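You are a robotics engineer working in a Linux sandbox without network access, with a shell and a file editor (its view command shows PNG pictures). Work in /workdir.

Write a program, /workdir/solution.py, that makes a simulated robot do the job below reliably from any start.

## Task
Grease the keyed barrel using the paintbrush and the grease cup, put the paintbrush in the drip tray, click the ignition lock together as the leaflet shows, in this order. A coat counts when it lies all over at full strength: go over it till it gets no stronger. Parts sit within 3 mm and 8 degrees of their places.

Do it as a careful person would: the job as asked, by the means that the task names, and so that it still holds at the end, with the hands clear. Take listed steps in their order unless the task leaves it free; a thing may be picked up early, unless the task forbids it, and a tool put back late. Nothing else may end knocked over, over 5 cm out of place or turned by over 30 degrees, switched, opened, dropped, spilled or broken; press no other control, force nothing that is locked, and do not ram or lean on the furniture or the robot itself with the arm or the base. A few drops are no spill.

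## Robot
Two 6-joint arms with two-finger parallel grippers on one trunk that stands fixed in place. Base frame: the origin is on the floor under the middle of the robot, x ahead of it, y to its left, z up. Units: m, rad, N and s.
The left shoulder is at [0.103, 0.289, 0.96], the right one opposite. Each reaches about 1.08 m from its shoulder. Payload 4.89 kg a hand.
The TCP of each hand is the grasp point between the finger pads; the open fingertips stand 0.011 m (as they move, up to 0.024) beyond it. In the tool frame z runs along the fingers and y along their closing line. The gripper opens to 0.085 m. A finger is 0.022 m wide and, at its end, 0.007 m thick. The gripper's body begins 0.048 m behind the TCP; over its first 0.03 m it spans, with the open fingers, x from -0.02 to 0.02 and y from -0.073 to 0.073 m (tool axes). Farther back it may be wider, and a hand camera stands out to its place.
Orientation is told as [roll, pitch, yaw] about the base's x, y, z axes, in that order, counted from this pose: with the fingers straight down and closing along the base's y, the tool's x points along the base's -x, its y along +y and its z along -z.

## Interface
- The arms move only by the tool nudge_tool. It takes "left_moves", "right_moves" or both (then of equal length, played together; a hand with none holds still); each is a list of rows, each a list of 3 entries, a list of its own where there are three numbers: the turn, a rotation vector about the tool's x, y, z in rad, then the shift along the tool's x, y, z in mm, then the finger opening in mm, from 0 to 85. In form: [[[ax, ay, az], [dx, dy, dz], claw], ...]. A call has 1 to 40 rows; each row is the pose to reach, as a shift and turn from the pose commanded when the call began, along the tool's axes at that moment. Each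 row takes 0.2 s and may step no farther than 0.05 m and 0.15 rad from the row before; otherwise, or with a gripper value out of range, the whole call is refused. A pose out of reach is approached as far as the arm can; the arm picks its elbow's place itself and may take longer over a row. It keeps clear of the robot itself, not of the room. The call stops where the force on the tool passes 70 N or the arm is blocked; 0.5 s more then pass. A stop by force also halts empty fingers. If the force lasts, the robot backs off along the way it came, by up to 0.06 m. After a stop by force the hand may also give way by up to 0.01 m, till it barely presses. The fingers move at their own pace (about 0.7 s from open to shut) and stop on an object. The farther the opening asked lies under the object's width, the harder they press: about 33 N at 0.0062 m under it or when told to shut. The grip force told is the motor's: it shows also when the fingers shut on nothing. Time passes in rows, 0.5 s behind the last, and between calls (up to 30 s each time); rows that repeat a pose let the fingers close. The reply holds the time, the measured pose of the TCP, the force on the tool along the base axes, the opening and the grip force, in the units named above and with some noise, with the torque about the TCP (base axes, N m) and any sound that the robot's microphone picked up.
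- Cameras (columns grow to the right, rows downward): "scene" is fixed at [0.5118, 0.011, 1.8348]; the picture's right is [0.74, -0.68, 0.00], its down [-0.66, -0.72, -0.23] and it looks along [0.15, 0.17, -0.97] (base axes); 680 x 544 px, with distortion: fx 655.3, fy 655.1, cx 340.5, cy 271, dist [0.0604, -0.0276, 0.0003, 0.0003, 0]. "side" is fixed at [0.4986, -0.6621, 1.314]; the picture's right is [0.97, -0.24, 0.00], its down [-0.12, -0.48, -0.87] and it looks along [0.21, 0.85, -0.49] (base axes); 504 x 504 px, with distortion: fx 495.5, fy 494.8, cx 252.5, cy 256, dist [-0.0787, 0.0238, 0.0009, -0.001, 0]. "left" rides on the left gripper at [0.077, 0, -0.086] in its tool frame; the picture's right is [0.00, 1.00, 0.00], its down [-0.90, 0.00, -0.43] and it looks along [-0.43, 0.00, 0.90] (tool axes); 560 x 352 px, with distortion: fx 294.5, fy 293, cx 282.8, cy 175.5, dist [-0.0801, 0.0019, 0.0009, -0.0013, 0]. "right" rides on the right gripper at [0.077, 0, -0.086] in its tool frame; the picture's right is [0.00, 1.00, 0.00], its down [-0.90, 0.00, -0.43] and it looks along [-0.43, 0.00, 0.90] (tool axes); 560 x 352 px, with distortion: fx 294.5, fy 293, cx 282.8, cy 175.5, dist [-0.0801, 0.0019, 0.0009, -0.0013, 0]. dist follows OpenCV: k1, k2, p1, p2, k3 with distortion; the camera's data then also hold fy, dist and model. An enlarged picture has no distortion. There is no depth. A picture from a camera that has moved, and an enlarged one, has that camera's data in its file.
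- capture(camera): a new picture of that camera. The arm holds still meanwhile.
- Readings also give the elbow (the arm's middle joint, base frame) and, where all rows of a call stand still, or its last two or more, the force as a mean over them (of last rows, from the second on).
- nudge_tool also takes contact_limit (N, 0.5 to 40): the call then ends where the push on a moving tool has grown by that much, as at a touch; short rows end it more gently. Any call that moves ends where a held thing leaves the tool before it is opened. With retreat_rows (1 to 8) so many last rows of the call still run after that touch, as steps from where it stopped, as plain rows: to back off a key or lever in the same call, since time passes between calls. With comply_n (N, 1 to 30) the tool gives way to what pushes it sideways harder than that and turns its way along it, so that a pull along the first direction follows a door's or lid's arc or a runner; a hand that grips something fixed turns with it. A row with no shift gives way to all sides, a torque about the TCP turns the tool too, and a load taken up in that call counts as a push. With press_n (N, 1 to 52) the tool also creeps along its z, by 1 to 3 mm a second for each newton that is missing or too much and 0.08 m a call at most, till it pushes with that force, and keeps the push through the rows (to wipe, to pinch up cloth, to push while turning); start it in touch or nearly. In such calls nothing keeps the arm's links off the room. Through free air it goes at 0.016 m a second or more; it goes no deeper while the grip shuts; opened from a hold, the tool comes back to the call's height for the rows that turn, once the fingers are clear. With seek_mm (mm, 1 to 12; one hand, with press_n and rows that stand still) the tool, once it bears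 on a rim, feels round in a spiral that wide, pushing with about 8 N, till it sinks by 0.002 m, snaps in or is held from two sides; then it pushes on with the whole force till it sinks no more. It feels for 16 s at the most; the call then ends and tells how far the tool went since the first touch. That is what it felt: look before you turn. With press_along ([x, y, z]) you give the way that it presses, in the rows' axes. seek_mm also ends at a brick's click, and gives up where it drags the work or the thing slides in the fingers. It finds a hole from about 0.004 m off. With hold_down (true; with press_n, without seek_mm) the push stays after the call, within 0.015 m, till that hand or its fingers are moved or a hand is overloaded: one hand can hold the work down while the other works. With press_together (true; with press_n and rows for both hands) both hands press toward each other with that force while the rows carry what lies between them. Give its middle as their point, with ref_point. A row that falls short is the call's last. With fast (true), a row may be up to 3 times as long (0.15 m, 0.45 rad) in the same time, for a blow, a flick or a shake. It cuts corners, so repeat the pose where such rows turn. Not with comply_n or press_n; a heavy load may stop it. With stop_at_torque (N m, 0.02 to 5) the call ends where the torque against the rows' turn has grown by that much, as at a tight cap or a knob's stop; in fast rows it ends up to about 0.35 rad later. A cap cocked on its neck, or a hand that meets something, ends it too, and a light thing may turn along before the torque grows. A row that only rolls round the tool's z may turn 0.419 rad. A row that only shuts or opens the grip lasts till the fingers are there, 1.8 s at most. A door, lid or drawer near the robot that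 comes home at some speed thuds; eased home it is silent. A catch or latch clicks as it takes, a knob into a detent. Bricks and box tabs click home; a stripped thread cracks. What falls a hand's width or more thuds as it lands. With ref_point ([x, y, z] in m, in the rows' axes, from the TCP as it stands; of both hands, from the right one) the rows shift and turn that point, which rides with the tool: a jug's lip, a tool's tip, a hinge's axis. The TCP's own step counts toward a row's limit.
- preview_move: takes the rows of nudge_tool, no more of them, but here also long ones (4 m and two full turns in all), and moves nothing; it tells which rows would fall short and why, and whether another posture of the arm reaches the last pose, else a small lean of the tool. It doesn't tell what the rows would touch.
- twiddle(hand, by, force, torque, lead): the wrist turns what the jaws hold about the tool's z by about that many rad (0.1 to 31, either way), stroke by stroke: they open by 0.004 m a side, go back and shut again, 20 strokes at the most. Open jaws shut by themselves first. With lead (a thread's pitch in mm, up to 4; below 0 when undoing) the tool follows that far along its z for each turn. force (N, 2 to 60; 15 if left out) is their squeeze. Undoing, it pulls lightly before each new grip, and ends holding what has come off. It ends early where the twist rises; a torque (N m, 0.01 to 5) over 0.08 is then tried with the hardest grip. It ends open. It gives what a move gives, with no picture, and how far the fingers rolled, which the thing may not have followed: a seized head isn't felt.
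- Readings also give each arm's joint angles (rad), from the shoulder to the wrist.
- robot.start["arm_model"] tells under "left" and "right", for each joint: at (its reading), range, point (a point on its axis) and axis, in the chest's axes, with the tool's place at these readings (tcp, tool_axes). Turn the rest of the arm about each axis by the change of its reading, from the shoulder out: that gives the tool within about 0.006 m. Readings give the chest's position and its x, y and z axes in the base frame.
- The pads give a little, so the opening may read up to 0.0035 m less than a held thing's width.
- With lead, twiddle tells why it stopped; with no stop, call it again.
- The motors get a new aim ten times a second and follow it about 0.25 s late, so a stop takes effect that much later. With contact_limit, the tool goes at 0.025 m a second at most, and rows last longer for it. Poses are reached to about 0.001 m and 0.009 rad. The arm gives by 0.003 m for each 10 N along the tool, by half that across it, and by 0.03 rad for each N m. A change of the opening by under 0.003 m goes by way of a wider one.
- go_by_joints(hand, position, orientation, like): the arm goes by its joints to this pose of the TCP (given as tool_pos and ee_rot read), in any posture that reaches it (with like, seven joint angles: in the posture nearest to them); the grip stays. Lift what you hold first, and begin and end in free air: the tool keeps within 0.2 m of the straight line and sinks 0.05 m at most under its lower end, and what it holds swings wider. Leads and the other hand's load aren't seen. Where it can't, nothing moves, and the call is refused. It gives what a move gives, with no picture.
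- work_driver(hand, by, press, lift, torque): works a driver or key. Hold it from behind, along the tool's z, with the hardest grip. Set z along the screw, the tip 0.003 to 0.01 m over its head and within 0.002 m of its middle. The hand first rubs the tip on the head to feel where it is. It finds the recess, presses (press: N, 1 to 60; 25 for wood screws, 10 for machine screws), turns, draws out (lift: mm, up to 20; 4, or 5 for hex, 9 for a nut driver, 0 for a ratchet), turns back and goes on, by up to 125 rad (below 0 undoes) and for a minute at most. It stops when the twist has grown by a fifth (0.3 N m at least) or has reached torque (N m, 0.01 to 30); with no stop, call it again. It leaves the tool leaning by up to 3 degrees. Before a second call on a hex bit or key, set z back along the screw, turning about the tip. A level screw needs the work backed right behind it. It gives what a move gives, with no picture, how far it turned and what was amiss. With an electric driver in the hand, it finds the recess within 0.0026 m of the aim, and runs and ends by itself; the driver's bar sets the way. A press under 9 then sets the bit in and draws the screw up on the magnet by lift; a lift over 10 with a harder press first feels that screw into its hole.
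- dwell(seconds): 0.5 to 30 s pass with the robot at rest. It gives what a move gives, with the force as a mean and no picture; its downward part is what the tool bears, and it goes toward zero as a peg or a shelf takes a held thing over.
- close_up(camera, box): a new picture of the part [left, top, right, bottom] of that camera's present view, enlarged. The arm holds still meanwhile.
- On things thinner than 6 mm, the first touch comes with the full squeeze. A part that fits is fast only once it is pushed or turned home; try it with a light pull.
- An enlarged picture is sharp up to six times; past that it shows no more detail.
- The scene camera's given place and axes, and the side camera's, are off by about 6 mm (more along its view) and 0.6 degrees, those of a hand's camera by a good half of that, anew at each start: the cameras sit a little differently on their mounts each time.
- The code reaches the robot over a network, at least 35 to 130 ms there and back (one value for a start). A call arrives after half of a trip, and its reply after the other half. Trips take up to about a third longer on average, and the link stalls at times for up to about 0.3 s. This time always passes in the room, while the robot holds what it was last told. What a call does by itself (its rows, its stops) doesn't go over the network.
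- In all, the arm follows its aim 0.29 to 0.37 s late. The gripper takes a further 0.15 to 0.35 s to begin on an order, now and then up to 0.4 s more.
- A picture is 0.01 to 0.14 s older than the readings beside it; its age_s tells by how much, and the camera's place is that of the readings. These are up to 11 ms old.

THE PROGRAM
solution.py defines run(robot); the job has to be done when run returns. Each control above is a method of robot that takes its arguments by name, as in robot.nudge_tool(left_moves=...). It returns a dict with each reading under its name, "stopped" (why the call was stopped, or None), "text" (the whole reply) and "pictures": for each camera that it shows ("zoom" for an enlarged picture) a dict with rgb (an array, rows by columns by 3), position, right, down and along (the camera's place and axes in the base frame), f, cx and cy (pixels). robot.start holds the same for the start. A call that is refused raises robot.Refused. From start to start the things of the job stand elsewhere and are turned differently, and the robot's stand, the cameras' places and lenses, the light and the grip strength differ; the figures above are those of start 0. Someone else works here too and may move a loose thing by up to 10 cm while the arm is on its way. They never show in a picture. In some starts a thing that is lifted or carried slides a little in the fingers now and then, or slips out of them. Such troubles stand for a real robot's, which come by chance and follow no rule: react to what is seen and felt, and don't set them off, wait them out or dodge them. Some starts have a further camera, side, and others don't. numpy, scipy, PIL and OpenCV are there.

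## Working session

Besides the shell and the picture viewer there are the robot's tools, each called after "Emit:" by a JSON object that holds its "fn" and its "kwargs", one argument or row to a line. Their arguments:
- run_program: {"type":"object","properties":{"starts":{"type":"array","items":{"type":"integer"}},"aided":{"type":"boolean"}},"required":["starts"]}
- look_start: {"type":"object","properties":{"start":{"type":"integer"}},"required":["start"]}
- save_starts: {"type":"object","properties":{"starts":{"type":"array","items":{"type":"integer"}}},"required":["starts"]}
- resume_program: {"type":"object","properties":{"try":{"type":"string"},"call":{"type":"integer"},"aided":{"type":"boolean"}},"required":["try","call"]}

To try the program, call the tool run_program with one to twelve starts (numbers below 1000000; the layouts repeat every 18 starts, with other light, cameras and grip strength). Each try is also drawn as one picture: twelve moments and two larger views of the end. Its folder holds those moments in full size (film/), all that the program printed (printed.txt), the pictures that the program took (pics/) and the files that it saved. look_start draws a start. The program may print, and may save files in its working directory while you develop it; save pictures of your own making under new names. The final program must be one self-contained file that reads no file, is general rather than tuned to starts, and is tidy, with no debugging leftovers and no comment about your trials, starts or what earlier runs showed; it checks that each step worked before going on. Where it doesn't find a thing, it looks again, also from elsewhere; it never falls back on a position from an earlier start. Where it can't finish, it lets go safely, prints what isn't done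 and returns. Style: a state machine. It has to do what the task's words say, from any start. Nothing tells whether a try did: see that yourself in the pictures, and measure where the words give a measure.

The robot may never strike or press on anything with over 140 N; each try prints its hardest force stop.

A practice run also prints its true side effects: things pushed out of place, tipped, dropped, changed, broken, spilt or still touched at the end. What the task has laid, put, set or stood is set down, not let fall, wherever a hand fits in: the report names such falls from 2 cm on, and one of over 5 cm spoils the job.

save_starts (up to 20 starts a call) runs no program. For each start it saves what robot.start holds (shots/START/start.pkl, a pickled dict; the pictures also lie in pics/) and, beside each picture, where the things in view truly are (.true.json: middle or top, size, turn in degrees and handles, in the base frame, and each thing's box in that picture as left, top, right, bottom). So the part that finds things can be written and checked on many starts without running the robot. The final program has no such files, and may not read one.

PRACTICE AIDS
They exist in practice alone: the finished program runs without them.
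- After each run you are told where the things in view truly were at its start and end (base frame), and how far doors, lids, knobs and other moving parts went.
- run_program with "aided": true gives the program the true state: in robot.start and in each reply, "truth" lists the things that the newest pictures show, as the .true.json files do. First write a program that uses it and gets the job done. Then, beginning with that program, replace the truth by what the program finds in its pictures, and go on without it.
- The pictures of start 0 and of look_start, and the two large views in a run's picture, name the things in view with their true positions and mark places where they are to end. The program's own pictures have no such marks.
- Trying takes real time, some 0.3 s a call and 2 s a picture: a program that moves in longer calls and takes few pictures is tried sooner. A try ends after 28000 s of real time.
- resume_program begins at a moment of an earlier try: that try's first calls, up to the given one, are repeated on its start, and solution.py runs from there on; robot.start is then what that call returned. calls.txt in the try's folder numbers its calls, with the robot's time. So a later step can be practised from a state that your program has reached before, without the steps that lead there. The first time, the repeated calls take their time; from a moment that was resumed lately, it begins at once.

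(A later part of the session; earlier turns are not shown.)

```bash
cd /workdir; cat src/55_plan.py src/60_pilot.py src/65_eyes.py
```

```text
# ---------------------------------------------------------------- planning grasps

PLAY = 8.0          # the fingers open by this much more than the width that they are to hold
HOVER = 42.0        # the hand waits this far above its grasp
MOST_LEAN = 66 * DEG
LEANS = DEG * np.array([0, 7, -7, 15, -15] + [sign * a for a in range(25, 125, 10) for sign in (1, -1)])


@dataclass
class Stance:
    """A hand's pose on a grip, in the thing's frame and before its yaw about the thing's axis."""
    grip: Grip
    lean: float
    pose: np.ndarray
    cost: float


@dataclass
class Plan:
    arm: Arm
    width: float
    grasp: np.ndarray   # the hand's pose at the thing
    goal: np.ndarray    # the thing's pose when it is put down
    cost: float


def stances(grips, leans, depths=(2, 4, 6.5, 10)):
    """The stances in which the pads cover enough of the grip, the firmest first."""
    found = []
    for grip, lean, share, depth in itertools.product(grips, leans, (0.2, 0.5, 0.8), depths):
        axes = FINGERS_DOWN @ turn([0, lean, 0])
        tips = UP * (grip.low + share * (grip.high - grip.low)) + depth * axes[:, 2]
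        on_pad = (np.outer(np.arange(grip.low + 0.25, grip.high, 0.5), UP) - tips) @ axes
        covered = 0.5 * np.sum((np.abs(on_pad[:, 0]) < 10) & (on_pad[:, 2] < -0.7))
        if covered >= 4:
            cost = grip.cost + 0.8 * abs(math.sin(lean)) + max(0, 14 - covered) / 5 + max(0, 5 - depth) * abs(lean) / 4
            found.append(Stance(grip, lean, frame(tips - tip_length(grip.width) * axes[:, 2], axes), cost))
    return sorted(found, key=lambda stance: stance.cost)


@lru_cache(maxsize=None)
def hand_points(width):
    """Points on a hand that is about to close on this width."""
    shut = hand_shape(width).samples[:, :3]
    return np.vstack([hand_shape(width + PLAY).samples[::2, :3], shut[shut[:, 2] > 18]])


def way_out(hand):
    """The steepest way up along the faces of the pads."""
    return unit(UP - hand[:3, 1] * hand[2, 1])


def arm_points(arm, hand, points):
    """Points of the hand and its load, and the sides of the wrist that face the bench and the leaflet."""
    joints = arm.joints(hand)
    return np.vstack([carry(hand, points), joints - 62 * UP, joints + 62 * unit((1, 0, -0.6))])


def strain(arm, hand, width, obstacles):
    """How awkward a hand pose is to reach and how tight it is there; infinite if it will not do."""
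    if -hand[2, 2] < math.cos(MOST_LEAN):
        return np.inf
    hover = shifted(hand, HOVER * way_out(hand))
    spare, roll = min(arm.spare(hand), arm.spare(hover)), abs(arm.roll(hand))
    if spare < REACH_SPARE or roll > ROLL_RANGE - 10 * DEG:
        return np.inf
    points = arm_points(arm, hand, hand_points(width))
    clear = gaps(points, obstacles)
    if clear.min() < 0.8 or gaps(points + 16 * way_out(hand), obstacles).min() < 0.8:
        return np.inf
    return 3 * np.sum(np.maximum(0, 1 - clear / 6) ** 2) + max(0, 25 - spare) / 25 + 0.08 * roll + 1 + hand[2, 2]


def landing(arm, seat, width, goals, obstacles):
    """The least awkward hand pose that brings a thing, seated so in the hand, to one of the goals."""
    best, unseat = (np.inf, None), inverse(seat)
    for cost, goal in goals:
        if cost < best[0] - 0.3:
            hand = goal @ unseat
            best = min(best, (cost + strain(arm, hand, width, obstacles), hand), key=lambda entry: entry[0])
    return best


def plan_move(thing, goals, any_yaw, choices, arms, obstacles):
    """The best way to take the thing to one of the goals, which are pairs of cost and pose; or None.

    With any_yaw, the thing may arrive turned about its own axis.
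    """
    best, loosest = None, np.inf
    for stance in choices:
        if stance.cost > loosest:
            break
        width, landings = stance.grip.width, {}
        for arm, yaw in itertools.product(arms, stance.grip.yaws):
            hold, key = frame(R=spin(yaw)) @ stance.pose, (arm, None if any_yaw else yaw)
            grasp = thing.pose @ hold
            if stance.cost + landings.get(key, [0])[0] >= (best.cost if best else np.inf):
                continue
            cost = stance.cost + strain(arm, grasp, width, obstacles)
            if cost == np.inf or thing.shape.distance(carry(hold, hand_shape(width + 4).samples[:, :3])).min() < 1:
                continue
            if key not in landings:
                landings[key] = landing(arm, inverse(stance.pose if any_yaw else hold), width, goals, obstacles)
            cost += landings[key][0]
            if cost < (best.cost if best else np.inf):
                best = Plan(arm, width, grasp, landings[key][1] @ inverse(hold), cost)
                loosest = min(loosest, cost - 0.2, stance.cost + max(0.8, cost / 3))
    return best


class Planner:
    """Chooses the goals for a thing and finds the grasp that takes it there."""

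    def __init__(self, rig, bench):
        self.rig, self.bench = rig, bench

    def seat_goals(self, part):
        yaws = np.arange(0, 359 * DEG, part.period) if part.period else ANY_YAW
        return [(0.0, self.bench.nest @ frame(part.seat * UP, spin(yaw))) for yaw in yaws]

    def spot_goals(self, part, attitudes):
        """The free places with each of the attitudes, which are pairs of cost and turn."""
        return [(0.3 * rank + cost, frame(spot - (part.points @ attitude[2]).min() * UP, attitude))
                for rank, spot in enumerate(self.bench.free_spots(part)) for cost, attitude in attitudes]

    def standing_goals(self, part):
        """Upright on a free place; a round part is squat, and rights itself from a slant."""
        slants = (0,) if part.period else (0, 22 * DEG, -22 * DEG)
        return self.spot_goals(part, [(2 * abs(slant), spin(yaw) @ turn([0, slant, 0]))
                                      for slant in slants for yaw in ANY_YAW[::3]])

    def lying_goals(self, part):
        """On its side with its top towards the robot, from where a hand can stand it up."""
        axis = part.pose[:3, 2]
        headings = [bearing(axis)] if abs(axis[2]) < 0.7 else bearing(part.pose[:3, 0]) + ANY_YAW[::6]
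        return self.spot_goals(part, [
            (abs(off), spin(np.pi + off - heading) @ swing(axis, level(heading)) @ part.pose[:3, :3])
            for heading in headings for off in (0, 35 * DEG, -35 * DEG)])

    def brush_goals(self, pose, lifts):
        """The brush over a pose, rolled any way and lifted a little, as the fingers need room under it."""
        return [(0.2 * lift, shifted(pose, lift * UP) @ frame(R=spin(yaw))) for lift in lifts for yaw in ANY_YAW]

    def rest_goals(self):
        return self.brush_goals(self.bench.nest @ BRUSH_ON_REST, (0,))

    def tray_goals(self):
        brush, floor = self.bench.brush, carry(self.bench.tray.pose, (0, 0, 8.4))
        poses = [brush.placed(floor, self.bench.tray.pose[:3, :3] @ turn([end, 0, 0])) for end in (LYING, -LYING)]
        return [goal for pose in poses for goal in self.brush_goals(pose, (3, 7, 10, 13, 16))]

    def to_seat(self, part, *without):
        goals = self.seat_goals(part)
        loose = [(other.shape, other.pose) for other in self.bench.loose(part, *self.bench.fitted, *without)]
        if gaps(carry(goals[0][1], part.points), loose).min() < 4:
            return None
        return plan_move(part, goals, not part.period, stances(part.grips, LEANS[:7]), self.rig.arms,
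                         self.bench.obstacles(part, *without))

    def to_spot(self, part, *without):
        """To a free place, upright if that can be done at once and else on its side."""
        choices, obstacles = stances(part.grips, LEANS), self.bench.obstacles(part, *without)
        plan = plan_move(part, self.standing_goals(part), True, choices, self.rig.arms, obstacles)
        if plan is None and tilt_of(part.pose) > 50 * DEG:
            plan = plan_move(part, self.lying_goals(part), False, choices, self.rig.arms, obstacles)
        return plan

    def to_hold(self, barrel, *without):
        """The barrel by the flats of its key, in line with the left hand."""
        return plan_move(barrel, self.standing_goals(barrel), True, stances([KEY_FLATS], LEANS[:1]), [self.rig.left],
                         self.bench.obstacles(barrel, *without))

    def to_paint(self, brush, *without):
        """The brush deep in the right hand, slanting forward like a pen."""
        return plan_move(brush, self.tray_goals(), True, stances([HANDLE], [60 * DEG], [9]), [self.rig.right],
                         self.bench.obstacles(brush, *without))

    def to_rest(self, brush, *without):
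        return self.lay_brush(self.rest_goals(), without)

    def to_tray(self, brush, *without):
        return self.lay_brush(self.tray_goals(), without)

    def lay_brush(self, goals, without):
        brush, choices = self.bench.brush, stances([HANDLE, HANDLE_MIDDLE], [LYING], (3.0, 6.5))
        return plan_move(brush, goals, True, choices, self.rig.arms, self.bench.obstacles(brush, *without))

    def goal_for(self, arm, goals):
        """The one of the goals that suits what the hand holds."""
        hand = landing(arm, arm.load.seat, arm.load.width, goals, self.bench.obstacles())[1]
        if hand is None:
            raise Trouble(f"there is no room to put down the {arm.load.thing.name}")
        return hand @ arm.load.seat

    def in_the_way(self, thing, planner):
        """A loose part near the thing or near the nest without which the planner finds a way; or None."""
        def distance(other):
            return min(thing.shape.distance(carry(inverse(thing.pose), [other.middle]))[0],
                       norm(other.middle - self.bench.at(0, 0)))

        others = [part for part in self.bench.loose(thing, *self.bench.fitted) if part in self.bench.parts]
        others = sorted((other for other in others if distance(other) < 90), key=distance)
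        for count in range(1, len(others) + 1):
            if planner(thing, *others[:count]):
                return others[count - 1]
        return None


# ---------------------------------------------------------------- moving about

class Pilot:
    """Takes the hands from place to place over the things on the bench."""

    def __init__(self, rig, bench):
        self.rig, self.bench = rig, bench

    @staticmethod
    def outline(arm):
        """Points of the hand and of what it holds, in the tool's frame."""
        if arm.load is None:
            return hand_shape(arm.jaw).samples[::2, :3]
        return np.vstack([hand_shape(arm.load.width).samples[::2, :3], carry(arm.load.seat, arm.load.thing.points)])

    def clearance(self, arm, poses):
        points, obstacles = self.outline(arm), self.bench.obstacles()
        return min(gaps(arm_points(arm, pose, points), obstacles).min() for pose in poses)

    def go(self, arm, goal, jaw=None):
        """Up, across and down to the goal, no higher than the things on the way make it; an empty hand opens so far."""
        if jaw is not None and arm.load is None:
            cramped = gaps(carry(arm.aim, hand_shape(jaw).samples[:, :3]), self.bench.obstacles()).min() < 6
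            if cramped and jaw > arm.jaw:
                arm.move(arm.drawn_in(shifted(arm.aim, 45 * UP)))
            arm.jaw = jaw
        points, other = self.outline(arm), self.rig.other(arm)

        def over(height, step):
            floor = self.bench.nest[2, 3] + height
            return [arm.drawn_in(shifted(pose, UP * max(0, floor - carry(pose, points)[:, 2].min())))
                    for pose in [arm.aim] + arm.steps([goal], step, step / 320)]

        heights = range(40 if arm.load else 80, 161, 20)
        way = over(max(heights, key=lambda h: min(self.clearance(arm, over(h, 25)), FAR - 1) - h / 100), 44)
        if other.load is None and min(arm.room(pose, other) for pose in way + [goal]) < 25:
            self.park(other)
        arm.move(way[0], *way, way[-1], goal, goal, step=49.0)

    def park(self, arm):
        if norm(arm.aim[:3, 3] - arm.rest[:3, 3]) > 10:
            self.go(arm, arm.rest, WIDE)

# ---------------------------------------------------------------- finding things

SURE, LIKELY = 0.56, 0.36       # scores of a sighting
DEPTH_BIAS = 0.8                # a calibration takes things for this much farther off than they are
TILTS = ((UPRIGHT, 25 * DEG), (LYING,), (INVERTED,))


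class Eyes:
    """Finds the things with the scene camera and measures them with those of the hands."""

    def __init__(self, rig, bench, pilot):
        self.rig, self.bench, self.pilot = rig, bench, pilot

    def peer(self, arm, point, half, yaw=0.0, lean=0.0, distance=210):
        """A view of the point from above; the hand leans as far as its reach needs."""
        for lean in np.arange(lean, MOST_LEAN, 4 * DEG):
            axes = hand_axes(arm.heading(point) + yaw, lean, bearing(point - arm.shoulder))
            hand = arm.camera.hand_pose(point, distance, axes)
            hand = shifted(hand, UP * max(0, self.bench.nest[2, 3] + 120 - hand[2, 3]))
            if arm.reaches(hand):
                self.pilot.go(arm, hand, WIDE)
                return arm.camera.look(point, half)
        raise Trouble("a place to look at is out of reach")

    def nearer_arm(self, point):
        return min(self.rig.arms, key=lambda arm: (arm.load is not None, norm(arm.shoulder - point)))

    def find_station(self):
        """The nest's pose, roughly, from the whole scene picture."""
        middle, extent = np.array([750, 50, BENCH_HEIGHT]), np.array([480, 680, 0])
        ground = overhead([self.rig.scene.look(middle, np.inf)], middle - extent, middle + extent, middle[2] + 8, 0.7)
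        tried = [ground.search(STATION, frame(middle, spin(yaw)), 330) for yaw in np.arange(-30, 31, 1.5) * DEG]
        self.bench.nest, score = max(tried, key=lambda entry: entry[1])
        if score < 0.12:
            raise Trouble("the nest is not to be seen")

    def calibrate(self, arm):
        """Finds how the hand's camera sits on its mount, and returns the nest's pose as that hand sees it."""
        nest, views = self.bench.nest, []
        for yaw, lean in ((-65, 0), (0, 28), (65, 0)):
            point = carry(nest, (0, 0, 10))
            view = self.peer(arm, point, 62 if views else np.inf, yaw * DEG * arm.outward, lean * DEG)
            if not views:
                nest = fit(NEST, view.search(STATION, nest, 45)[0], [view], stiffness(5, 0.003, 0.03))[0]
                arm.camera.bench_tint = self.bench.bench_tint(view, nest)
                view = arm.camera.look(carry(nest, (0, 0, 10)), 62)
            views.append(view)
        mount, nest, score = calibrate(views, arm.camera.mount, nest)
        if score < 0.25:
            raise Trouble(f"the {arm.side} camera does not make out the nest")
        arm.camera.mount = shifted(mount, (0, 0, -DEPTH_BIAS))
        return shifted(nest, DEPTH_BIAS * UP)

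    def overview(self):
        """The work area from straight above, brought into line with the nest."""
        for arm in self.rig.arms:
            self.pilot.park(arm)
        nest = self.bench.nest
        tiles = [self.rig.scene.look(self.bench.at(x, y), 165) for x in (-110, 80) for y in (-190, 40, 270)]
        view = overhead(tiles, nest[:2, 3] - (260, 300), nest[:2, 3] + (260, 440), nest[2, 3] + 10, 1.5)
        seen = fit(STATION, view.search(STATION, nest, 40)[0], [view], stiffness(5, 0.0003, 0.03, 8),
                   (5, 4, 3, 2, 1.5, 1.5))[0]
        view.pose = nest @ inverse(seen) @ view.pose
        return view

    def survey(self):
        """Sees that each loose thing is where it is believed to be, and seeks those that are not."""
        view = self.overview()
        for thing in self.bench.loose(*self.bench.fitted):
            if view.search(thing.shape, thing.pose, 3, likeness=self.bench.likeness(view, thing))[1] < thing.faintest:
                thing.lose()
        for thing in self.bench.things:
            if thing.pose is None:
                self.seek(thing, view)

    def places(self, thing, overview):
        """Poses at which a lost thing may be: where it was, where the overview has its like, then from elsewhere."""
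        if thing.last_seen is not None and thing in self.bench.parts:
            yield thing.placed(thing.last_seen, np.eye(3))
        overview = overview or self.overview()
        yield from self.bench.scan(overview, thing, thing.usual)[:5]
        yield from self.bench.scan(overview, thing, thing.rare)[:3]
        for y in (-170, 0, 170, 340):
            point = self.bench.at(-20, y)
            view = self.peer(self.nearer_arm(point), point, np.inf, distance=380)
            yield from self.bench.scan(view, thing, thing.usual + thing.rare)[:2]

    def seek(self, thing, overview=None):
        best, tried = None, []
        for count, guess in enumerate(self.places(thing, overview)):
            middle = carry(guess, thing.shape.middle)
            if best and count > 5:
                break
            if all(norm((middle - other)[:2]) > 12 for other in tried):
                tried.append(middle)
                seen = self.inspect(thing, guess)
                if seen.score > (best.score if best else LIKELY):
                    best = seen
                if best and best.score > (SURE if thing in self.bench.parts else LIKELY):
                    break
        if best is None:
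            raise Trouble(f"the {thing.name} is not to be found")
        thing.pose = best.pose

    def inspect(self, thing, guess):
        """A sighting of the thing near a guessed pose, from two close views; it scores 0 if it is something else."""
        point, is_part = carry(guess, thing.shape.middle), thing in self.bench.parts
        arm, screens = self.nearer_arm(point), self.bench.screens(point, thing)
        views = [self.peer(arm, point, min(thing.shape.radius + 12, 130), yaw * arm.outward,
                           distance=210 if is_part else 300) for yaw in (-60 * DEG, 30 * DEG)]
        prior = stiffness(4, thing.wobble, 0.25, min(4, 75 * thing.wobble))
        if is_part:
            classes = ([thing.placed(point, turned) for turned in thing.attitudes(tilts, 30 * DEG)] for tilts in TILTS)
            seen = max((recognise(thing.shape, guesses, views, 14, prior, screens) for guesses in classes),
                       key=lambda sighting: sighting.evidence)
        else:
            seen = Sighting(thing.shape, fit(thing.shape, guess, views, prior, screens=screens)[0], views, screens)
        seen.pose = thing.right_way_round(seen.pose, views)
        colours = np.vstack([tint(view.colours(carry(seen.pose, thing.shape.body))) for view in views])
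        off = (np.median(colours, axis=0) - arm.camera.bench_tint - thing.colour) / thing.spread
        middle = carry(seen.pose, thing.shape.middle)
        others = [other for other in self.bench.loose(thing, self.bench.tray, *self.bench.fitted)]
        if off @ off > 4.5 or any(norm(other.middle - middle) < 12 for other in others):
            seen.score = 0.0
        return seen

    def screens(self, point, *without):
        """The hands and the things that may hide something near the point."""
        hands = [(hand_shape(round(arm.opening)), arm.pose) for arm in self.rig.arms
                 if norm(arm.pose[:3, 3] - point) < 320]
        held = [(arm.load.thing.shape, arm.carried) for arm in self.rig.arms
                if arm.load and arm.load.thing not in without]
        return hands + held + self.bench.screens(point, *without)

    def refine(self, thing, views, prior, radius=5, least=0.3):
        """Fits a thing that should be about where it is believed to be; it is lost if it is not."""
        screens = self.screens(thing.middle, thing) + [(NEST, self.bench.nest)]
        slid = views[0].search(thing.shape, thing.pose, radius, screens=screens)[0]
        poses = [fit(thing.shape, pose, views, prior, FINE, screens)[0] for pose in (thing.pose, slid)]
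        seen = max((Sighting(thing.shape, pose, views, screens) for pose in poses), key=lambda s: s.evidence)
        if seen.score < least:
            thing.lose()
            raise Trouble(f"the {thing.name} is no longer where it was")
        thing.pose = seen.pose

    def confirm(self, arm, thing, radius=5):
        """A look at a thing from the hand that is over it."""
        view = arm.camera.look(thing.middle, thing.shape.radius + radius)
        self.refine(thing, [view], stiffness(2, 0.01, 0.05, 0.3), radius)

    def watch(self, arm, point):
        """Brings the other hand's camera to where it sees the point from the side."""
        helper = self.rig.other(arm)
        for distance, side in itertools.product((270, 320), (75, 60, 90, 45, 105, 30, 15)):
            towards = -side * DEG * helper.outward
            hand = helper.camera.hand_pose(point, distance, hand_axes(towards, 35 * DEG, towards))
            if helper.reaches(hand) and helper.room(hand, arm) > 25 and self.pilot.clearance(helper, [hand]) > 8:
                return self.pilot.go(helper, hand, WIDE)
        raise Trouble(f"the {helper.side} hand finds no place to look from")

    def both(self, point, half):
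        return [arm.camera.look(point, half) for arm in self.rig.arms]

    def weigh_up(self, arm, views, radius=5):
        """Measures how the thing sits in the hand."""
        thing, guess = arm.load.thing, arm.carried
        screens = self.screens(carry(guess, thing.shape.middle), thing)
        prior = grip_stiffness(arm.pose, guess)
        slid = recognise(thing.shape, [guess], views, radius, prior, screens)
        kept = Sighting(thing.shape, fit(thing.shape, guess, views, prior, FINE, screens)[0], views, screens)
        seen = max(slid, kept, key=lambda sighting: sighting.evidence)
        if seen.score < 0.2:
            raise Trouble(f"the {thing.name} is not seen in the {arm.side} hand")
        arm.load.seat = inverse(arm.pose) @ seen.pose
```

```bash
cd /workdir; cat src/70_hands.py src/75_painter.py src/80_job.py
```

```text
# ---------------------------------------------------------------- handling things

DOWN = 3.0      # a part that is this near its place has passed every rim


class Hands:
    """Picks things up, sets them down and fits the parts of the lock."""

    def __init__(self, rig, bench, pilot, eyes, planner):
        self.rig, self.bench, self.pilot, self.eyes, self.planner = rig, bench, pilot, eyes, planner

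    def grip(self, thing, plan):
        arm, hold = plan.arm, inverse(thing.pose) @ plan.grasp
        self.pilot.go(arm, shifted(plan.grasp, HOVER * way_out(plan.grasp)), plan.width + PLAY)
        self.eyes.confirm(arm, thing)
        grasp = thing.pose @ hold
        arm.move(shifted(grasp, HOVER * way_out(grasp)))
        arm.feel(grasp, 4, step=4.0)
        if norm(arm.pose[:3, 3] - grasp[:3, 3]) < 3:
            arm.settle(grasp)
            arm.set_jaw(0)
        if not -3.5 < arm.opening - plan.width < 1.5:
            self.let_go(arm, plan.width)
            thing.lose()
            raise Trouble(f"the {arm.side} hand did not get hold of the {thing.name}")
        missed = carry(inverse(arm.pose), grasp[:3, 3]) * (1, 0, 1)
        arm.load, arm.clicked, thing.pose = Load(thing, shifted(inverse(hold), missed), plan.width), False, None

    def pick(self, thing, plan):
        self.grip(thing, plan)
        self.rise(plan.arm)

    @staticmethod
    def rise(arm):
        arm.move(shifted(arm.aim, HOVER * way_out(arm.aim)), step=14.0)

    def let_go(self, arm, width):
        if arm.load:
            thing = arm.load.thing
            thing.pose, thing.clicked, arm.load = arm.carried, thing.snaps and arm.clicked, None
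        arm.set_jaw(width + PLAY)
        self.rise(arm)

    def hover(self, arm, goal):
        """Brings the load to just over its goal."""
        obstacles, points = self.bench.obstacles(), arm.load.thing.points
        lift = next((h for h in range(8, 70, 2) if gaps(carry(goal, points) + h * UP, obstacles).min() > 7.5), 70)
        hand = goal @ inverse(arm.load.seat)
        self.pilot.go(arm, shifted(hand, (lift + 12) * UP))
        if arm.feel(shifted(hand, lift * UP), 3, step=4.0):
            arm.move(shifted(arm.aim, 8 * UP))
        return lift

    def line_up(self, arm, goal, lift):
        """Puts the load straight over its goal, and returns the hand's pose at the goal."""
        hand = goal @ inverse(arm.load.seat)
        arm.move(shifted(hand, lift * UP), step=10.0)
        arm.settle(shifted(hand, lift * UP))
        return hand

    def put(self, arm, goal):
        """Sets the load down at the goal."""
        thing = arm.load.thing
        lift = self.hover(arm, goal)
        if thing in self.bench.parts and self.rig.other(arm).load is None:
            point = carry(arm.carried, thing.shape.middle)
            self.eyes.watch(arm, point)
            self.eyes.weigh_up(arm, self.eyes.both(point, thing.shape.radius + 10))
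        hand = self.line_up(arm, goal, lift)
        arm.feel(shifted(hand, -10 * UP), 1.5, step=1.0)
        self.let_go(arm, arm.load.width)
        if thing in self.bench.parts:
            thing.lose()
            self.eyes.seek(thing)
        else:
            thing.pose = self.bench.rested(thing, goal, UP)

    def free(self, thing, planner):
        """The planner's way to take the thing; first it is stood up, or rid of its neighbours, if need be."""
        for _ in range(5):
            plan = planner(thing)
            if plan:
                return plan
            moved = self.planner.in_the_way(thing, planner) or thing
            plan = self.planner.to_rest(moved) if moved is self.bench.brush else self.planner.to_spot(moved)
            if plan is None or plan.arm.load:
                break
            self.pick(moved, plan)
            self.put(plan.arm, plan.goal)
        raise Trouble(f"the {thing.name} cannot be taken where it lies")

    def take(self, thing, planner):
        plan = self.free(thing, planner)
        self.pick(thing, plan)
        return plan

    def empty(self):
        """Sets down what the hands hold: the brush on its rest, a part on a free place unless it has clicked home."""
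        for arm in reversed(self.rig.arms):
            arm.send([arm.aim] * 3)
            arm.ease()
            if arm.load and arm.clicked:
                self.let_go(arm, arm.load.width)
            elif arm.load:
                thing = arm.load.thing
                goals = self.planner.rest_goals() if thing is self.bench.brush else self.planner.standing_goals(thing)
                self.put(arm, self.planner.goal_for(arm, goals))

    def lower(self, arm):
        """Lets go of the load on whatever lies under it."""
        if arm.load:
            arm.feel(shifted(arm.aim, (self.bench.nest[2, 3] - arm.aim[2, 3]) * UP), 3, step=4.0)
            self.let_go(arm, arm.load.width)

    def aim_at_mate(self, arm, goal):
        """Measures the held part and the one that is to guide it; returns the goal set onto that."""
        part = arm.load.thing
        point = carry(arm.carried, (0, 0, 0))
        views = self.eyes.both(point, 40)
        self.eyes.weigh_up(arm, views)
        if part.mate is None:
            nest = fit(NEST, self.bench.nest, views, stiffness(1, 0.001, 0.003, 0.3), FINE, self.eyes.screens(point))[0]
            return nest @ inverse(self.bench.nest) @ goal
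        mate = self.bench.parts[part.mate]
        self.eyes.refine(mate, views, stiffness(1, 0.01, 0.03, 0.3), radius=0, least=0.18)
        return frame(np.r_[mate.pose[:2, 3], goal[2, 3]], spin(self.bench.twist(mate)) @ goal[:3, :3])

    def push_home(self, arm, goal, hand):
        """Lowers the held part into its place, pressing as far as need be; tells whether it got there."""
        part = arm.load.thing
        arm.feel(shifted(hand, -3 * UP), 3)
        for force, options in ((20 if part.snaps else 8, {}), (26 if part.snaps else 8, {"seek_mm": 3})):
            if arm.clicked or not part.snaps and arm.carried[2, 3] - goal[2, 3] < DOWN:
                return True
            arm.press(-UP, force, rows=8, **options)
            arm.ease()
            if not arm.clicked:
                self.eyes.weigh_up(arm, self.eyes.both(carry(arm.carried, part.shape.middle), 40))
                if arm.carried[2, 3] - goal[2, 3] < DOWN:
                    return True
        return arm.clicked

    def insert(self, arm, goal):
        part = arm.load.thing
        lift = self.hover(arm, goal)
        self.eyes.watch(arm, carry(arm.carried, (0, 0, 0)))
        for _ in range(3):
            goal = self.aim_at_mate(arm, goal)
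            if self.push_home(arm, goal, self.line_up(arm, goal, lift - 4)):
                break
            arm.move(shifted(arm.aim, (goal[2, 3] + lift - arm.carried[2, 3]) * UP), step=5.0)
        else:
            raise Trouble(f"the {part.name} does not go into its place")
        self.let_go(arm, arm.load.width)
        part.pose = goal
        self.eyes.refine(part, self.eyes.both(part.middle, 40), stiffness(2, 0.05, 0.08, 2))

    def thumb(self, part):
        """Presses on the top of a part that stands in its place but has not clicked."""
        arm = self.eyes.nearer_arm(part.middle)
        top = carry(part.pose, part.shape.high[2] * UP)
        hand = frame(top + tip_length(part.thumbs) * UP, hand_axes(arm.heading(top)))
        self.pilot.go(arm, shifted(hand, 12 * UP), part.thumbs)
        arm.clicked = False
        arm.feel(shifted(hand, -4 * UP), 3)
        arm.press(-UP, 32, rows=8)
        arm.ease()
        part.clicked = arm.clicked
        self.rise(arm)
        part.lose()
        self.eyes.seek(part)

# ---------------------------------------------------------------- greasing

BARREL_RADIUS = 6.5
GREASE_LEVEL = 38.0
STROKE_HEIGHTS = (9.5, 9.5, 9.5, 12, 14.5, 17, 19.5, 22, 24, 26, 26, 26)    # along the rows of wafers
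SWEEP = 42 * DEG
STEEP = 72 * DEG


class Painter:
    """The left hand rolls the barrel to and fro while the right one holds the loaded brush against it."""

    def __init__(self, rig, bench, pilot, eyes):
        self.holder, self.worker = rig.left, rig.right
        self.bench, self.pilot, self.eyes = bench, pilot, eyes

    @property
    def spot(self):
        """Where the brush meets the barrel's axis."""
        return self.bench.at(-110, -55, 100)

    @property
    def heading(self):
        return self.holder.heading(self.spot) + 150 * DEG

    def barrel_hand(self, side, roll=0.0, height=18.0):
        """The holder's pose that has this side of the barrel, at this height, towards the brush."""
        barrel = frame(self.spot - height * UP, spin(self.heading + side * np.pi / 2 + roll))
        return barrel @ inverse(self.holder.load.seat)

    def brush_hand(self, tip, steep=0.0):
        """The worker's pose that has the brush's tip at this point."""
        seat, axes = self.worker.load.seat, hand_axes(self.heading)
        axes = swing(axes @ seat[:3, 2], math.sin(steep) * UP - math.cos(steep) * level(self.heading)) @ axes
        return frame(tip - axes @ seat[:3, 3], axes)

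    def before(self, gap):
        return self.brush_hand(self.spot - (BARREL_RADIUS + gap) * level(self.heading))

    def make_way(self):
        """Takes the barrel aside, so that the brush can pass."""
        aside = self.bench.at(-130, 260, 80) - self.holder.carried[:3, 3]
        self.pilot.go(self.holder, shifted(self.holder.aim, aside))

    def dip(self):
        cup, worker = self.bench.cup, self.worker
        self.make_way()
        self.pilot.go(worker, self.brush_hand(carry(cup.pose, (0, 0, 85)) + 105 * level(self.heading), STEEP))
        self.eyes.confirm(worker, cup, 15)
        surface = self.brush_hand(carry(cup.pose, (0, 0, GREASE_LEVEL)), STEEP)
        self.pilot.go(worker, shifted(surface, 32 * UP))
        touched = worker.feel(shifted(surface, 8 * UP), 2, step=4.0) or worker.feel(shifted(surface, -12 * UP), 1.5, 1.0)
        depth = surface[2, 3] - worker.pose[2, 3]
        worker.move(shifted(worker.aim, (32 + depth) * UP), step=10.0)
        if not touched or depth < -10:
            raise Trouble("the brush did not reach the grease")
        self.pilot.go(worker, self.before(60))

    def brush_on(self, side):
        holder, worker = self.holder, self.worker
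        self.pilot.go(holder, self.barrel_hand(side))
        worker.move(self.before(15), self.before(15))
        self.eyes.weigh_up(worker, [holder.camera.look(carry(worker.carried, (0, 0, 15)), 40)], 8)
        holder.move(self.barrel_hand(side, -SWEEP, STROKE_HEIGHTS[0]))
        worker.move(self.before(4))
        worker.settle(self.before(4))
        worker.press(level(self.heading), 1, rows=10, hold_down=True)
        advance = (worker.pose - self.before(0))[:3, 3] @ level(self.heading)
        if advance < 6:
            poses = []
            for count, height in enumerate(STROKE_HEIGHTS):
                rolls = SWEEP * np.array([-0.6, 0, 0.6, 1, 1]) * (-1) ** count
                poses += [self.barrel_hand(side, roll, height) for roll in rolls]
            holder.play(poses, fast=True)
        worker.aim = worker.pose
        worker.move(self.before(60))
        if advance >= 6:
            raise Trouble("the brush missed the barrel")

    def strength(self, side):
        """How amber the coat is, piece by piece along one side of the barrel."""
        holder, worker = self.holder, self.worker
        axes = self.before(0)[:3, :3]
        self.pilot.go(worker, frame(self.spot - axes @ (-100, -90, 130), axes))
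        facing = wrap(bearing(self.spot - carry(worker.pose, worker.camera.mount[:3, 3])) - self.heading)
        self.pilot.go(holder, self.barrel_hand(side, facing))
        views = self.eyes.both(self.spot + 8 * UP, 34)
        self.eyes.weigh_up(holder, views)
        view = worker.camera.look(self.spot, 18)
        across, along = np.meshgrid(np.linspace(-2.2, 2.2, 9), np.linspace(9, 27.5, 60))
        points = np.dstack([across, np.full_like(along, side * BARREL_RADIUS), along]).reshape(6, -1, 3)
        rgb = view.colours(carry(holder.carried, points))
        return np.percentile((rgb[..., 0] - rgb[..., 2]) / (rgb.mean(axis=-1) + 5), 65, axis=1)

    def coat(self):
        """Goes over both sides, each time with fresh grease, till the coat gets no stronger anywhere."""
        before = np.array([self.strength(side) for side in (1, -1)])
        for sides in ((-1, 1), (1, -1)) * 3:
            self.dip()
            for side in sides:
                self.brush_on(side)
            after = np.array([self.strength(side) for side in (1, -1)])
            if after.min() > 0.25 and np.max(after - before) < 0.05:
                self.make_way()
                return
            before = after
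        raise Trouble("the coat does not get even")


# ---------------------------------------------------------------- the job

class State(Enum):
    ORIENT = auto()
    SURVEY = auto()
    TAKE_BARREL = auto()
    TAKE_BRUSH = auto()
    GREASE = auto()
    STOW_BRUSH = auto()
    STAND_BARREL = auto()
    FIT_PART = auto()
    RECOVER = auto()
    GIVE_UP = auto()
    DONE = auto()


class Job:
    """The state machine: each state is a method that returns the next state."""
    MOST_TROUBLES = 12

    def __init__(self, robot):
        self.rig, self.bench = Rig(robot), Bench()
        self.pilot, self.planner = Pilot(self.rig, self.bench), Planner(self.rig, self.bench)
        self.eyes = Eyes(self.rig, self.bench, self.pilot)
        self.hands = Hands(self.rig, self.bench, self.pilot, self.eyes, self.planner)
        self.painter = Painter(self.rig, self.bench, self.pilot, self.eyes)
        self.oriented, self.greased, self.troubles = False, False, 0

    def run(self):
        state = State.ORIENT
        while state is not State.DONE:
            print(f"{self.rig.readings['time']:5.0f} s  {state.name}")
            try:
                state = getattr(self, state.name.lower())()
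            except Trouble as trouble:
                print("trouble:", trouble)
                self.troubles += 1
                state = State.RECOVER if self.troubles <= self.MOST_TROUBLES else State.GIVE_UP
        print("not done: " + "; ".join(self.undone()) if self.undone() else "the job is done")

    def undone(self):
        steps = [("greasing the barrel", self.greased), ("the brush in the drip tray", self.bench.brush_in_tray())]
        steps += [(f"fitting the {part.name}", self.bench.holds(part)) for part in self.bench.parts]
        return [step for step, done in steps if not done]

    def orient(self):
        for arm in self.rig.arms:
            arm.move(arm.rest)
        self.eyes.find_station()
        seen = []
        for arm in self.rig.arms:
            self.bench.nest = self.eyes.calibrate(arm)
            seen.append(self.bench.nest)
        self.bench.nest = nudged(seen[0], difference(seen[1], seen[0]) / 2)
        self.oriented = True
        return State.SURVEY

    def survey(self):
        self.eyes.survey()
        self.bench.fitted = list(itertools.takewhile(lambda p: p.clicked or self.bench.seated(p), self.bench.fitted))
        if not self.greased:
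            return State.TAKE_BARREL
        if not self.bench.brush_in_tray():
            return State.TAKE_BRUSH
        return State.DONE if self.bench.fitted == self.bench.parts else State.FIT_PART

    def take_barrel(self):
        self.hands.free(self.bench.brush, self.planner.to_paint)
        self.hands.take(self.bench.barrel, self.planner.to_hold)
        self.painter.make_way()
        return State.TAKE_BRUSH

    def take_brush(self):
        self.hands.take(self.bench.brush, self.planner.to_tray if self.greased else self.planner.to_paint)
        return State.STOW_BRUSH if self.greased else State.GREASE

    def grease(self):
        self.painter.coat()
        self.greased = True
        return State.STOW_BRUSH

    def stow_brush(self):
        arm = self.rig.holder_of(self.bench.brush)
        goal = self.planner.goal_for(arm, self.planner.tray_goals())
        self.pilot.go(arm, shifted(goal @ inverse(arm.load.seat), 60 * UP))
        self.eyes.confirm(arm, self.bench.tray, 12)
        self.hands.put(arm, self.planner.goal_for(arm, self.planner.tray_goals()))
        return State.STAND_BARREL

    def stand_barrel(self):
        arm = self.rig.holder_of(self.bench.barrel)
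        if arm:
            self.hands.put(arm, self.planner.goal_for(arm, self.planner.standing_goals(self.bench.barrel)))
        return State.SURVEY

    def fit_part(self):
        part = self.bench.parts[len(self.bench.fitted)]
        if not part.clicked and not self.bench.seated(part, 3.0 if part.snaps else 1.8):
            plan = self.hands.take(part, self.planner.to_seat)
            self.hands.insert(plan.arm, plan.goal)
        if part.snaps and not part.clicked and self.bench.seated(part, 3.0):
            self.hands.thumb(part)
        if not part.clicked and not self.bench.seated(part, 0.8 if part.snaps else 1.8):
            raise Trouble(f"the {part.name} does not sit right")
        self.bench.fitted.append(part)
        return State.SURVEY

    def recover(self):
        if not self.oriented:
            return State.ORIENT
        self.hands.empty()
        return State.SURVEY

    def give_up(self):
        if self.oriented:
            with suppress(Trouble):
                self.hands.empty()
            for arm, step in itertools.product(self.rig.arms, (self.hands.lower, self.pilot.park)):
                with suppress(Trouble):
                    step(arm)
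        return State.DONE


def run(robot):
    Job(robot).run()
```

```bash
cd /workdir; cat tools/dev.py tools/m1.py tools/ed.py tools/build.sh; ls tools tmp data
```

```text
# ======== dev layer
import re,time as _t,traceback,pickle
np.set_printoptions(precision=1,suppress=True,linewidth=200)
class D: truth={}; handled=set(); rec=[]; job=None; n=0; t0=_t.process_time(); loud=False
def now(): return f"{D.job.rig.readings['time']:6.1f} #{D.n:<4d}" if D.job else ''
def log(*a): print(now(),*a,flush=True)
_call=Rig.call
def call(s,name,**kw):
    r=_call(s,name,**kw); D.n+=1
    for t in r.get('truth') or []:
        o=D.truth.get(t['name']); D.truth[t['name']]=t; k=lambda t:1000*np.array(t.get('centre') or t['top'])
        if o and norm((k(o)-k(t))[:2])>3 and not any(a.load and a.load.thing.name==t['name'] for a in s.arms) and t['name'] not in D.handled: log('    MOVED',t['name'],k(o),k(t),o.get('yaw'),t.get('yaw'),t.get('tilt'))
    D.handled|={a.load.thing.name for a in s.arms if a.load}
    extra=[l for l in r['text'].split('\n') if l and not re.match(r'(left_|right_|chest|time|truth|picture|left joints|right joints)',l)]
    if name!='close_up' and (r['stopped'] or extra): log('    ~',[e[:110] for e in extra])
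    return r
Rig.call=call
def rel(p): return p-D.job.bench.nest[:3,3]
def pd(T): return f"{rel(T[:3,3])} t{tilt_of(T)/DEG:.0f} y{bearing(T[:3,0])/DEG:.0f}"
def err(th,T):
    t=D.truth.get(th.name)
    if not t or 'centre' not in t: return ''
    return f"| err{carry(T,th.shape.middle)-1000*np.array(t['centre'])} Tt{t.get('tilt')} Ty{t.get('yaw')}"
def snap(tag,views,items):
    D.rec.append(dict(n=D.n,tag=tag,pose=items[0][1],truth=dict(D.truth),nest=D.job.bench.nest,arms=[(a.pose,a.opening) for a in D.job.rig.arms],
        views=[dict(jpg=cv2.imencode('.jpg',v.rgb.astype(np.uint8),[1,95])[1],pose=v.pose,f=v.f,cx=v.centre[0],cy=v.centre[1],distance=v.distance) for v in views]))
    ims=[]
    for v in views:
        im=cv2.resize(v.rgb.astype(np.uint8),None,fx=1.25,fy=1.25,interpolation=cv2.INTER_CUBIC)
        for (sh,T,sc),col in zip(items,((255,0,0),(0,255,0),(0,255,255))):
            for u in (v.project(v.edges(sh,T,sc)[0])+.5)*1.25-.5: cv2.circle(im,(int(u[0]*8),int(u[1]*8)),7,col,-1,cv2.LINE_AA,3)
        ims.append(cv2.resize(im,(700,438)))
    cv2.imwrite(f'v{D.n:04d}_{tag}.jpg',np.hstack(ims)[...,::-1],[1,80])
def hook(cls,name,after=None,before=None):
    f=getattr(cls,name); static=isinstance(cls.__dict__[name],staticmethod)
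    def g(*a,**k):
        if before: before(*a,**k)
        r=f(*a,**k)
        if after: after(r,*a,**k)
        return r
    setattr(cls,name,staticmethod(g) if static else g)
_S=Sighting.__init__
def S(s,shape,pose,views,screens=()): _S(s,shape,pose,views,screens); s.a=(shape,views,screens); D.seen=(getattr(D,'seen',[])+[s])[-12:]
Sighting.__init__=S
def best(T): return min(D.seen,key=lambda s:np.abs(s.pose-T).sum())
def a_inspect(r,s,th,g): log('  inspect',th.name,pd(r.pose),f's{r.score:.2f}',err(th,r.pose)); snap('ins_'+th.name[-4:].strip(),r.a[1],[(th.shape,r.pose,r.a[2])])
hook(Eyes,'inspect',a_inspect)
_refine=Eyes.refine
def refine(s,th,views,*a,**k):
    p=th.pose
    try: _refine(s,th,views,*a,**k)
    finally:
        b=best(th.pose if th.pose is not None else p); d=difference(b.pose,p)
        log('  refine',th.name,pd(b.pose),f's{b.score:.2f} d{d[:3]}{d[3:]/DEG}',err(th,b.pose)); snap('ref_'+th.name[-4:].strip(),views,[(th.shape,b.pose,b.a[2])])
Eyes.refine=refine
_weigh=Eyes.weigh_up
def weigh(s,arm,views,*a,**k):
    p=arm.load.seat; th=arm.load.thing
    try: _weigh(s,arm,views,*a,**k)
    finally:
        b=best(arm.carried); d=difference(arm.load.seat,p)
        log('  weigh',th.name,pd(b.pose),f's{b.score:.2f} tool d{d[:3]}{d[3:]/DEG}',err(th,b.pose)); snap('wei_'+th.name[-4:].strip(),views,[(th.shape,b.pose,b.a[2])])
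Eyes.weigh_up=weigh
hook(Eyes,'calibrate',lambda r,s,arm:log('  cal',arm.side,r[:3,3],f'{bearing(r[:3,0])/DEG:.2f}',(r[:3,3]-1000*np.array(D.truth['paintbrush']['centre'])-[124.95,76.9,-25]) if 'paintbrush' in D.truth else ''))
def b_grip(s,th,p):
    h=inverse(th.pose)@p.grasp; log('  grip',th.name,p.arm.side,f'c{p.cost:.1f} w{p.width} a{angle_between(h[:3,2],-UP)/DEG:.0f} z{carry(h,[0,0,tip_length(p.width)])[2]:.0f} lean{angle_between(p.grasp[:3,2],-UP)/DEG:.0f} goal',pd(p.goal))
hook(Hands,'grip',lambda r,s,th,p:log(f'  gripped w={p.arm.opening:.1f} f={float(p.arm.reading("gripper_force")):.0f}'),b_grip)
def foot(arm): return f"{pd(arm.carried) if arm.load else rel(arm.pose[:3,3])} F{arm.reading('ft_force')}"
hook(Arm,'feel',lambda r,arm,goal,*a,**k:log('   feel',arm.side,'touched' if r else 'free',foot(arm),'left',goal[:3,3]-arm.pose[:3,3]) if r or arm.load else None)
hook(Arm,'press',lambda r,arm,way,f,*a,**k:log('   press',f,k,foot(arm)))
hook(Hands,'line_up',lambda r,s,arm,goal,lift:log('   lined up',pd(arm.carried),'goal',pd(goal)))
_search=View.search
def search(s,shape,pose,radius,*a,**k):
    r=_search(s,shape,pose,radius,*a,**k)
    if radius==3 and 'likeness' in k: D.scores.append(round(r[1],2))
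    return r
View.search=search
D.scores=[]
def a_survey(r,s):
    if D.scores: log('  scores',D.scores)
    D.scores=[]
hook(Eyes,'survey',a_survey)
_look=Camera.look
def look(s,*a): D.view=_look(s,*a); return D.view
Camera.look=look
def a_strength(r,s,side): log('  strength',side,np.round(100*r).astype(int)); snap(f'coat{side}',[D.view],[(Shape([Block((-2.2,2.2),sorted((side*6.5,side*6.4)),(9,27.5),0.01,axis=1)]),s.holder.carried,())])
hook(Painter,'strength',a_strength)
hook(Arm,'ease',lambda r,arm:log('   eased',foot(arm)))
hook(Hands,'let_go',lambda r,s,arm,w:log('   let go',arm.side))
def run(robot):
    D.truth={t['name']:t for t in robot.start.get('truth') or []}
    job=D.job=Job(robot); job.MOST_TROUBLES=globals().get('TROUBLES',3)
    try:
        if 'setup' in globals(): setup(job)
        job.run()
    except Exception: traceback.print_exc(); print(traceback.format_exc())
    pickle.dump(D.rec,open('rec.pkl','wb'))
    print(f'cpu {_t.process_time()-D.t0:.0f}s calls {D.n}')
def setup(job):
    b=D.truth['paintbrush']['centre']
    if abs(b[1]+0.094)>0.02:   # assembly only
        job.greased=True; job.bench.brush_in_tray=lambda:True
def sub(f,a,b,n=1):
    f='/workdir/'+f; s=open(f).read(); assert s.count(a)>=1,(f,a); assert n==0 or s.count(a)==n,(f,a,s.count(a)); open(f,'w').write(s.replace(a,b))
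def between(f,a,b,new):
    f='/workdir/'+f; s=open(f).read(); i=s.index(a); j=s.index(b,i) if b else len(s); open(f,'w').write(s[:i]+new+s[j:])
#!/bin/bash
cd /workdir; cat src/*.py "$@" > solution.py; python3 -m pyflakes solution.py 2>/dev/null; python3 -c "compile(open('solution.py').read(),'s','exec')"
data:
cal0.pkl
cal1.pkl
cal10.pkl
cal11.pkl
cal12.pkl
cal13.pkl
cal14.pkl
cal15.pkl
cal16.pkl
cal17.pkl
cal2.pkl
cal3.pkl
cal4.pkl
cal5.pkl
cal6.pkl
cal7.pkl
cal8.pkl
cal9.pkl
close0.pkl
close1.pkl
close10.pkl
close11.pkl
close12.pkl
close13.pkl
close14.pkl
close15.pkl
close16.pkl
close17.pkl
close2.pkl
close3.pkl
close4.pkl
close5.pkl
close6.pkl
close7.pkl
close8.pkl
close9.pkl
d0.pkl
d1.pkl
d10.pkl
d11.pkl
d12.pkl
d13.pkl
d14.pkl
d15.pkl
d16.pkl
d17.pkl
d2.pkl
d3.pkl
d4.pkl
d5.pkl
d6.pkl
d7.pkl
d8.pkl
d9.pkl
hand.pkl
mosaics.pkl
r24
scan0.pkl
scan1.pkl
scan10.pkl
scan11.pkl
scan12.pkl
scan13.pkl
scan14.pkl
scan15.pkl
scan16.pkl
scan17.pkl
scan2.pkl
scan3.pkl
scan4.pkl
scan5.pkl
scan6.pkl
scan7.pkl
scan8.pkl
scan9.pkl
side16.pkl

tmp:
a.png
b.png
m.png
m2.png
o0
o1
p.py
prof
r0.pkl
r1.pkl
t1.py
t10.py
t11.py
t12.py
t13.py
t14.py
t15.py
t16.py
t16b.py
t17.py
t18.py
t19.py
t2.py
t20.py
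t21.py
t22.py
t23.py
t24.py
t25.py
t3.py
t4.py
t5.py
t6.py
t7.py
t8.py
t9.py

tools:
base.py
build.sh
coat.py
collect.py
dev.py
dev_old.py
ds.py
e1.py
e2.py
e3.py
e4.py
e5.py
e6.py
e7.py
e8.py
ed.py
lib.py
m1.py
mont.py
rect.py
strip.py
```

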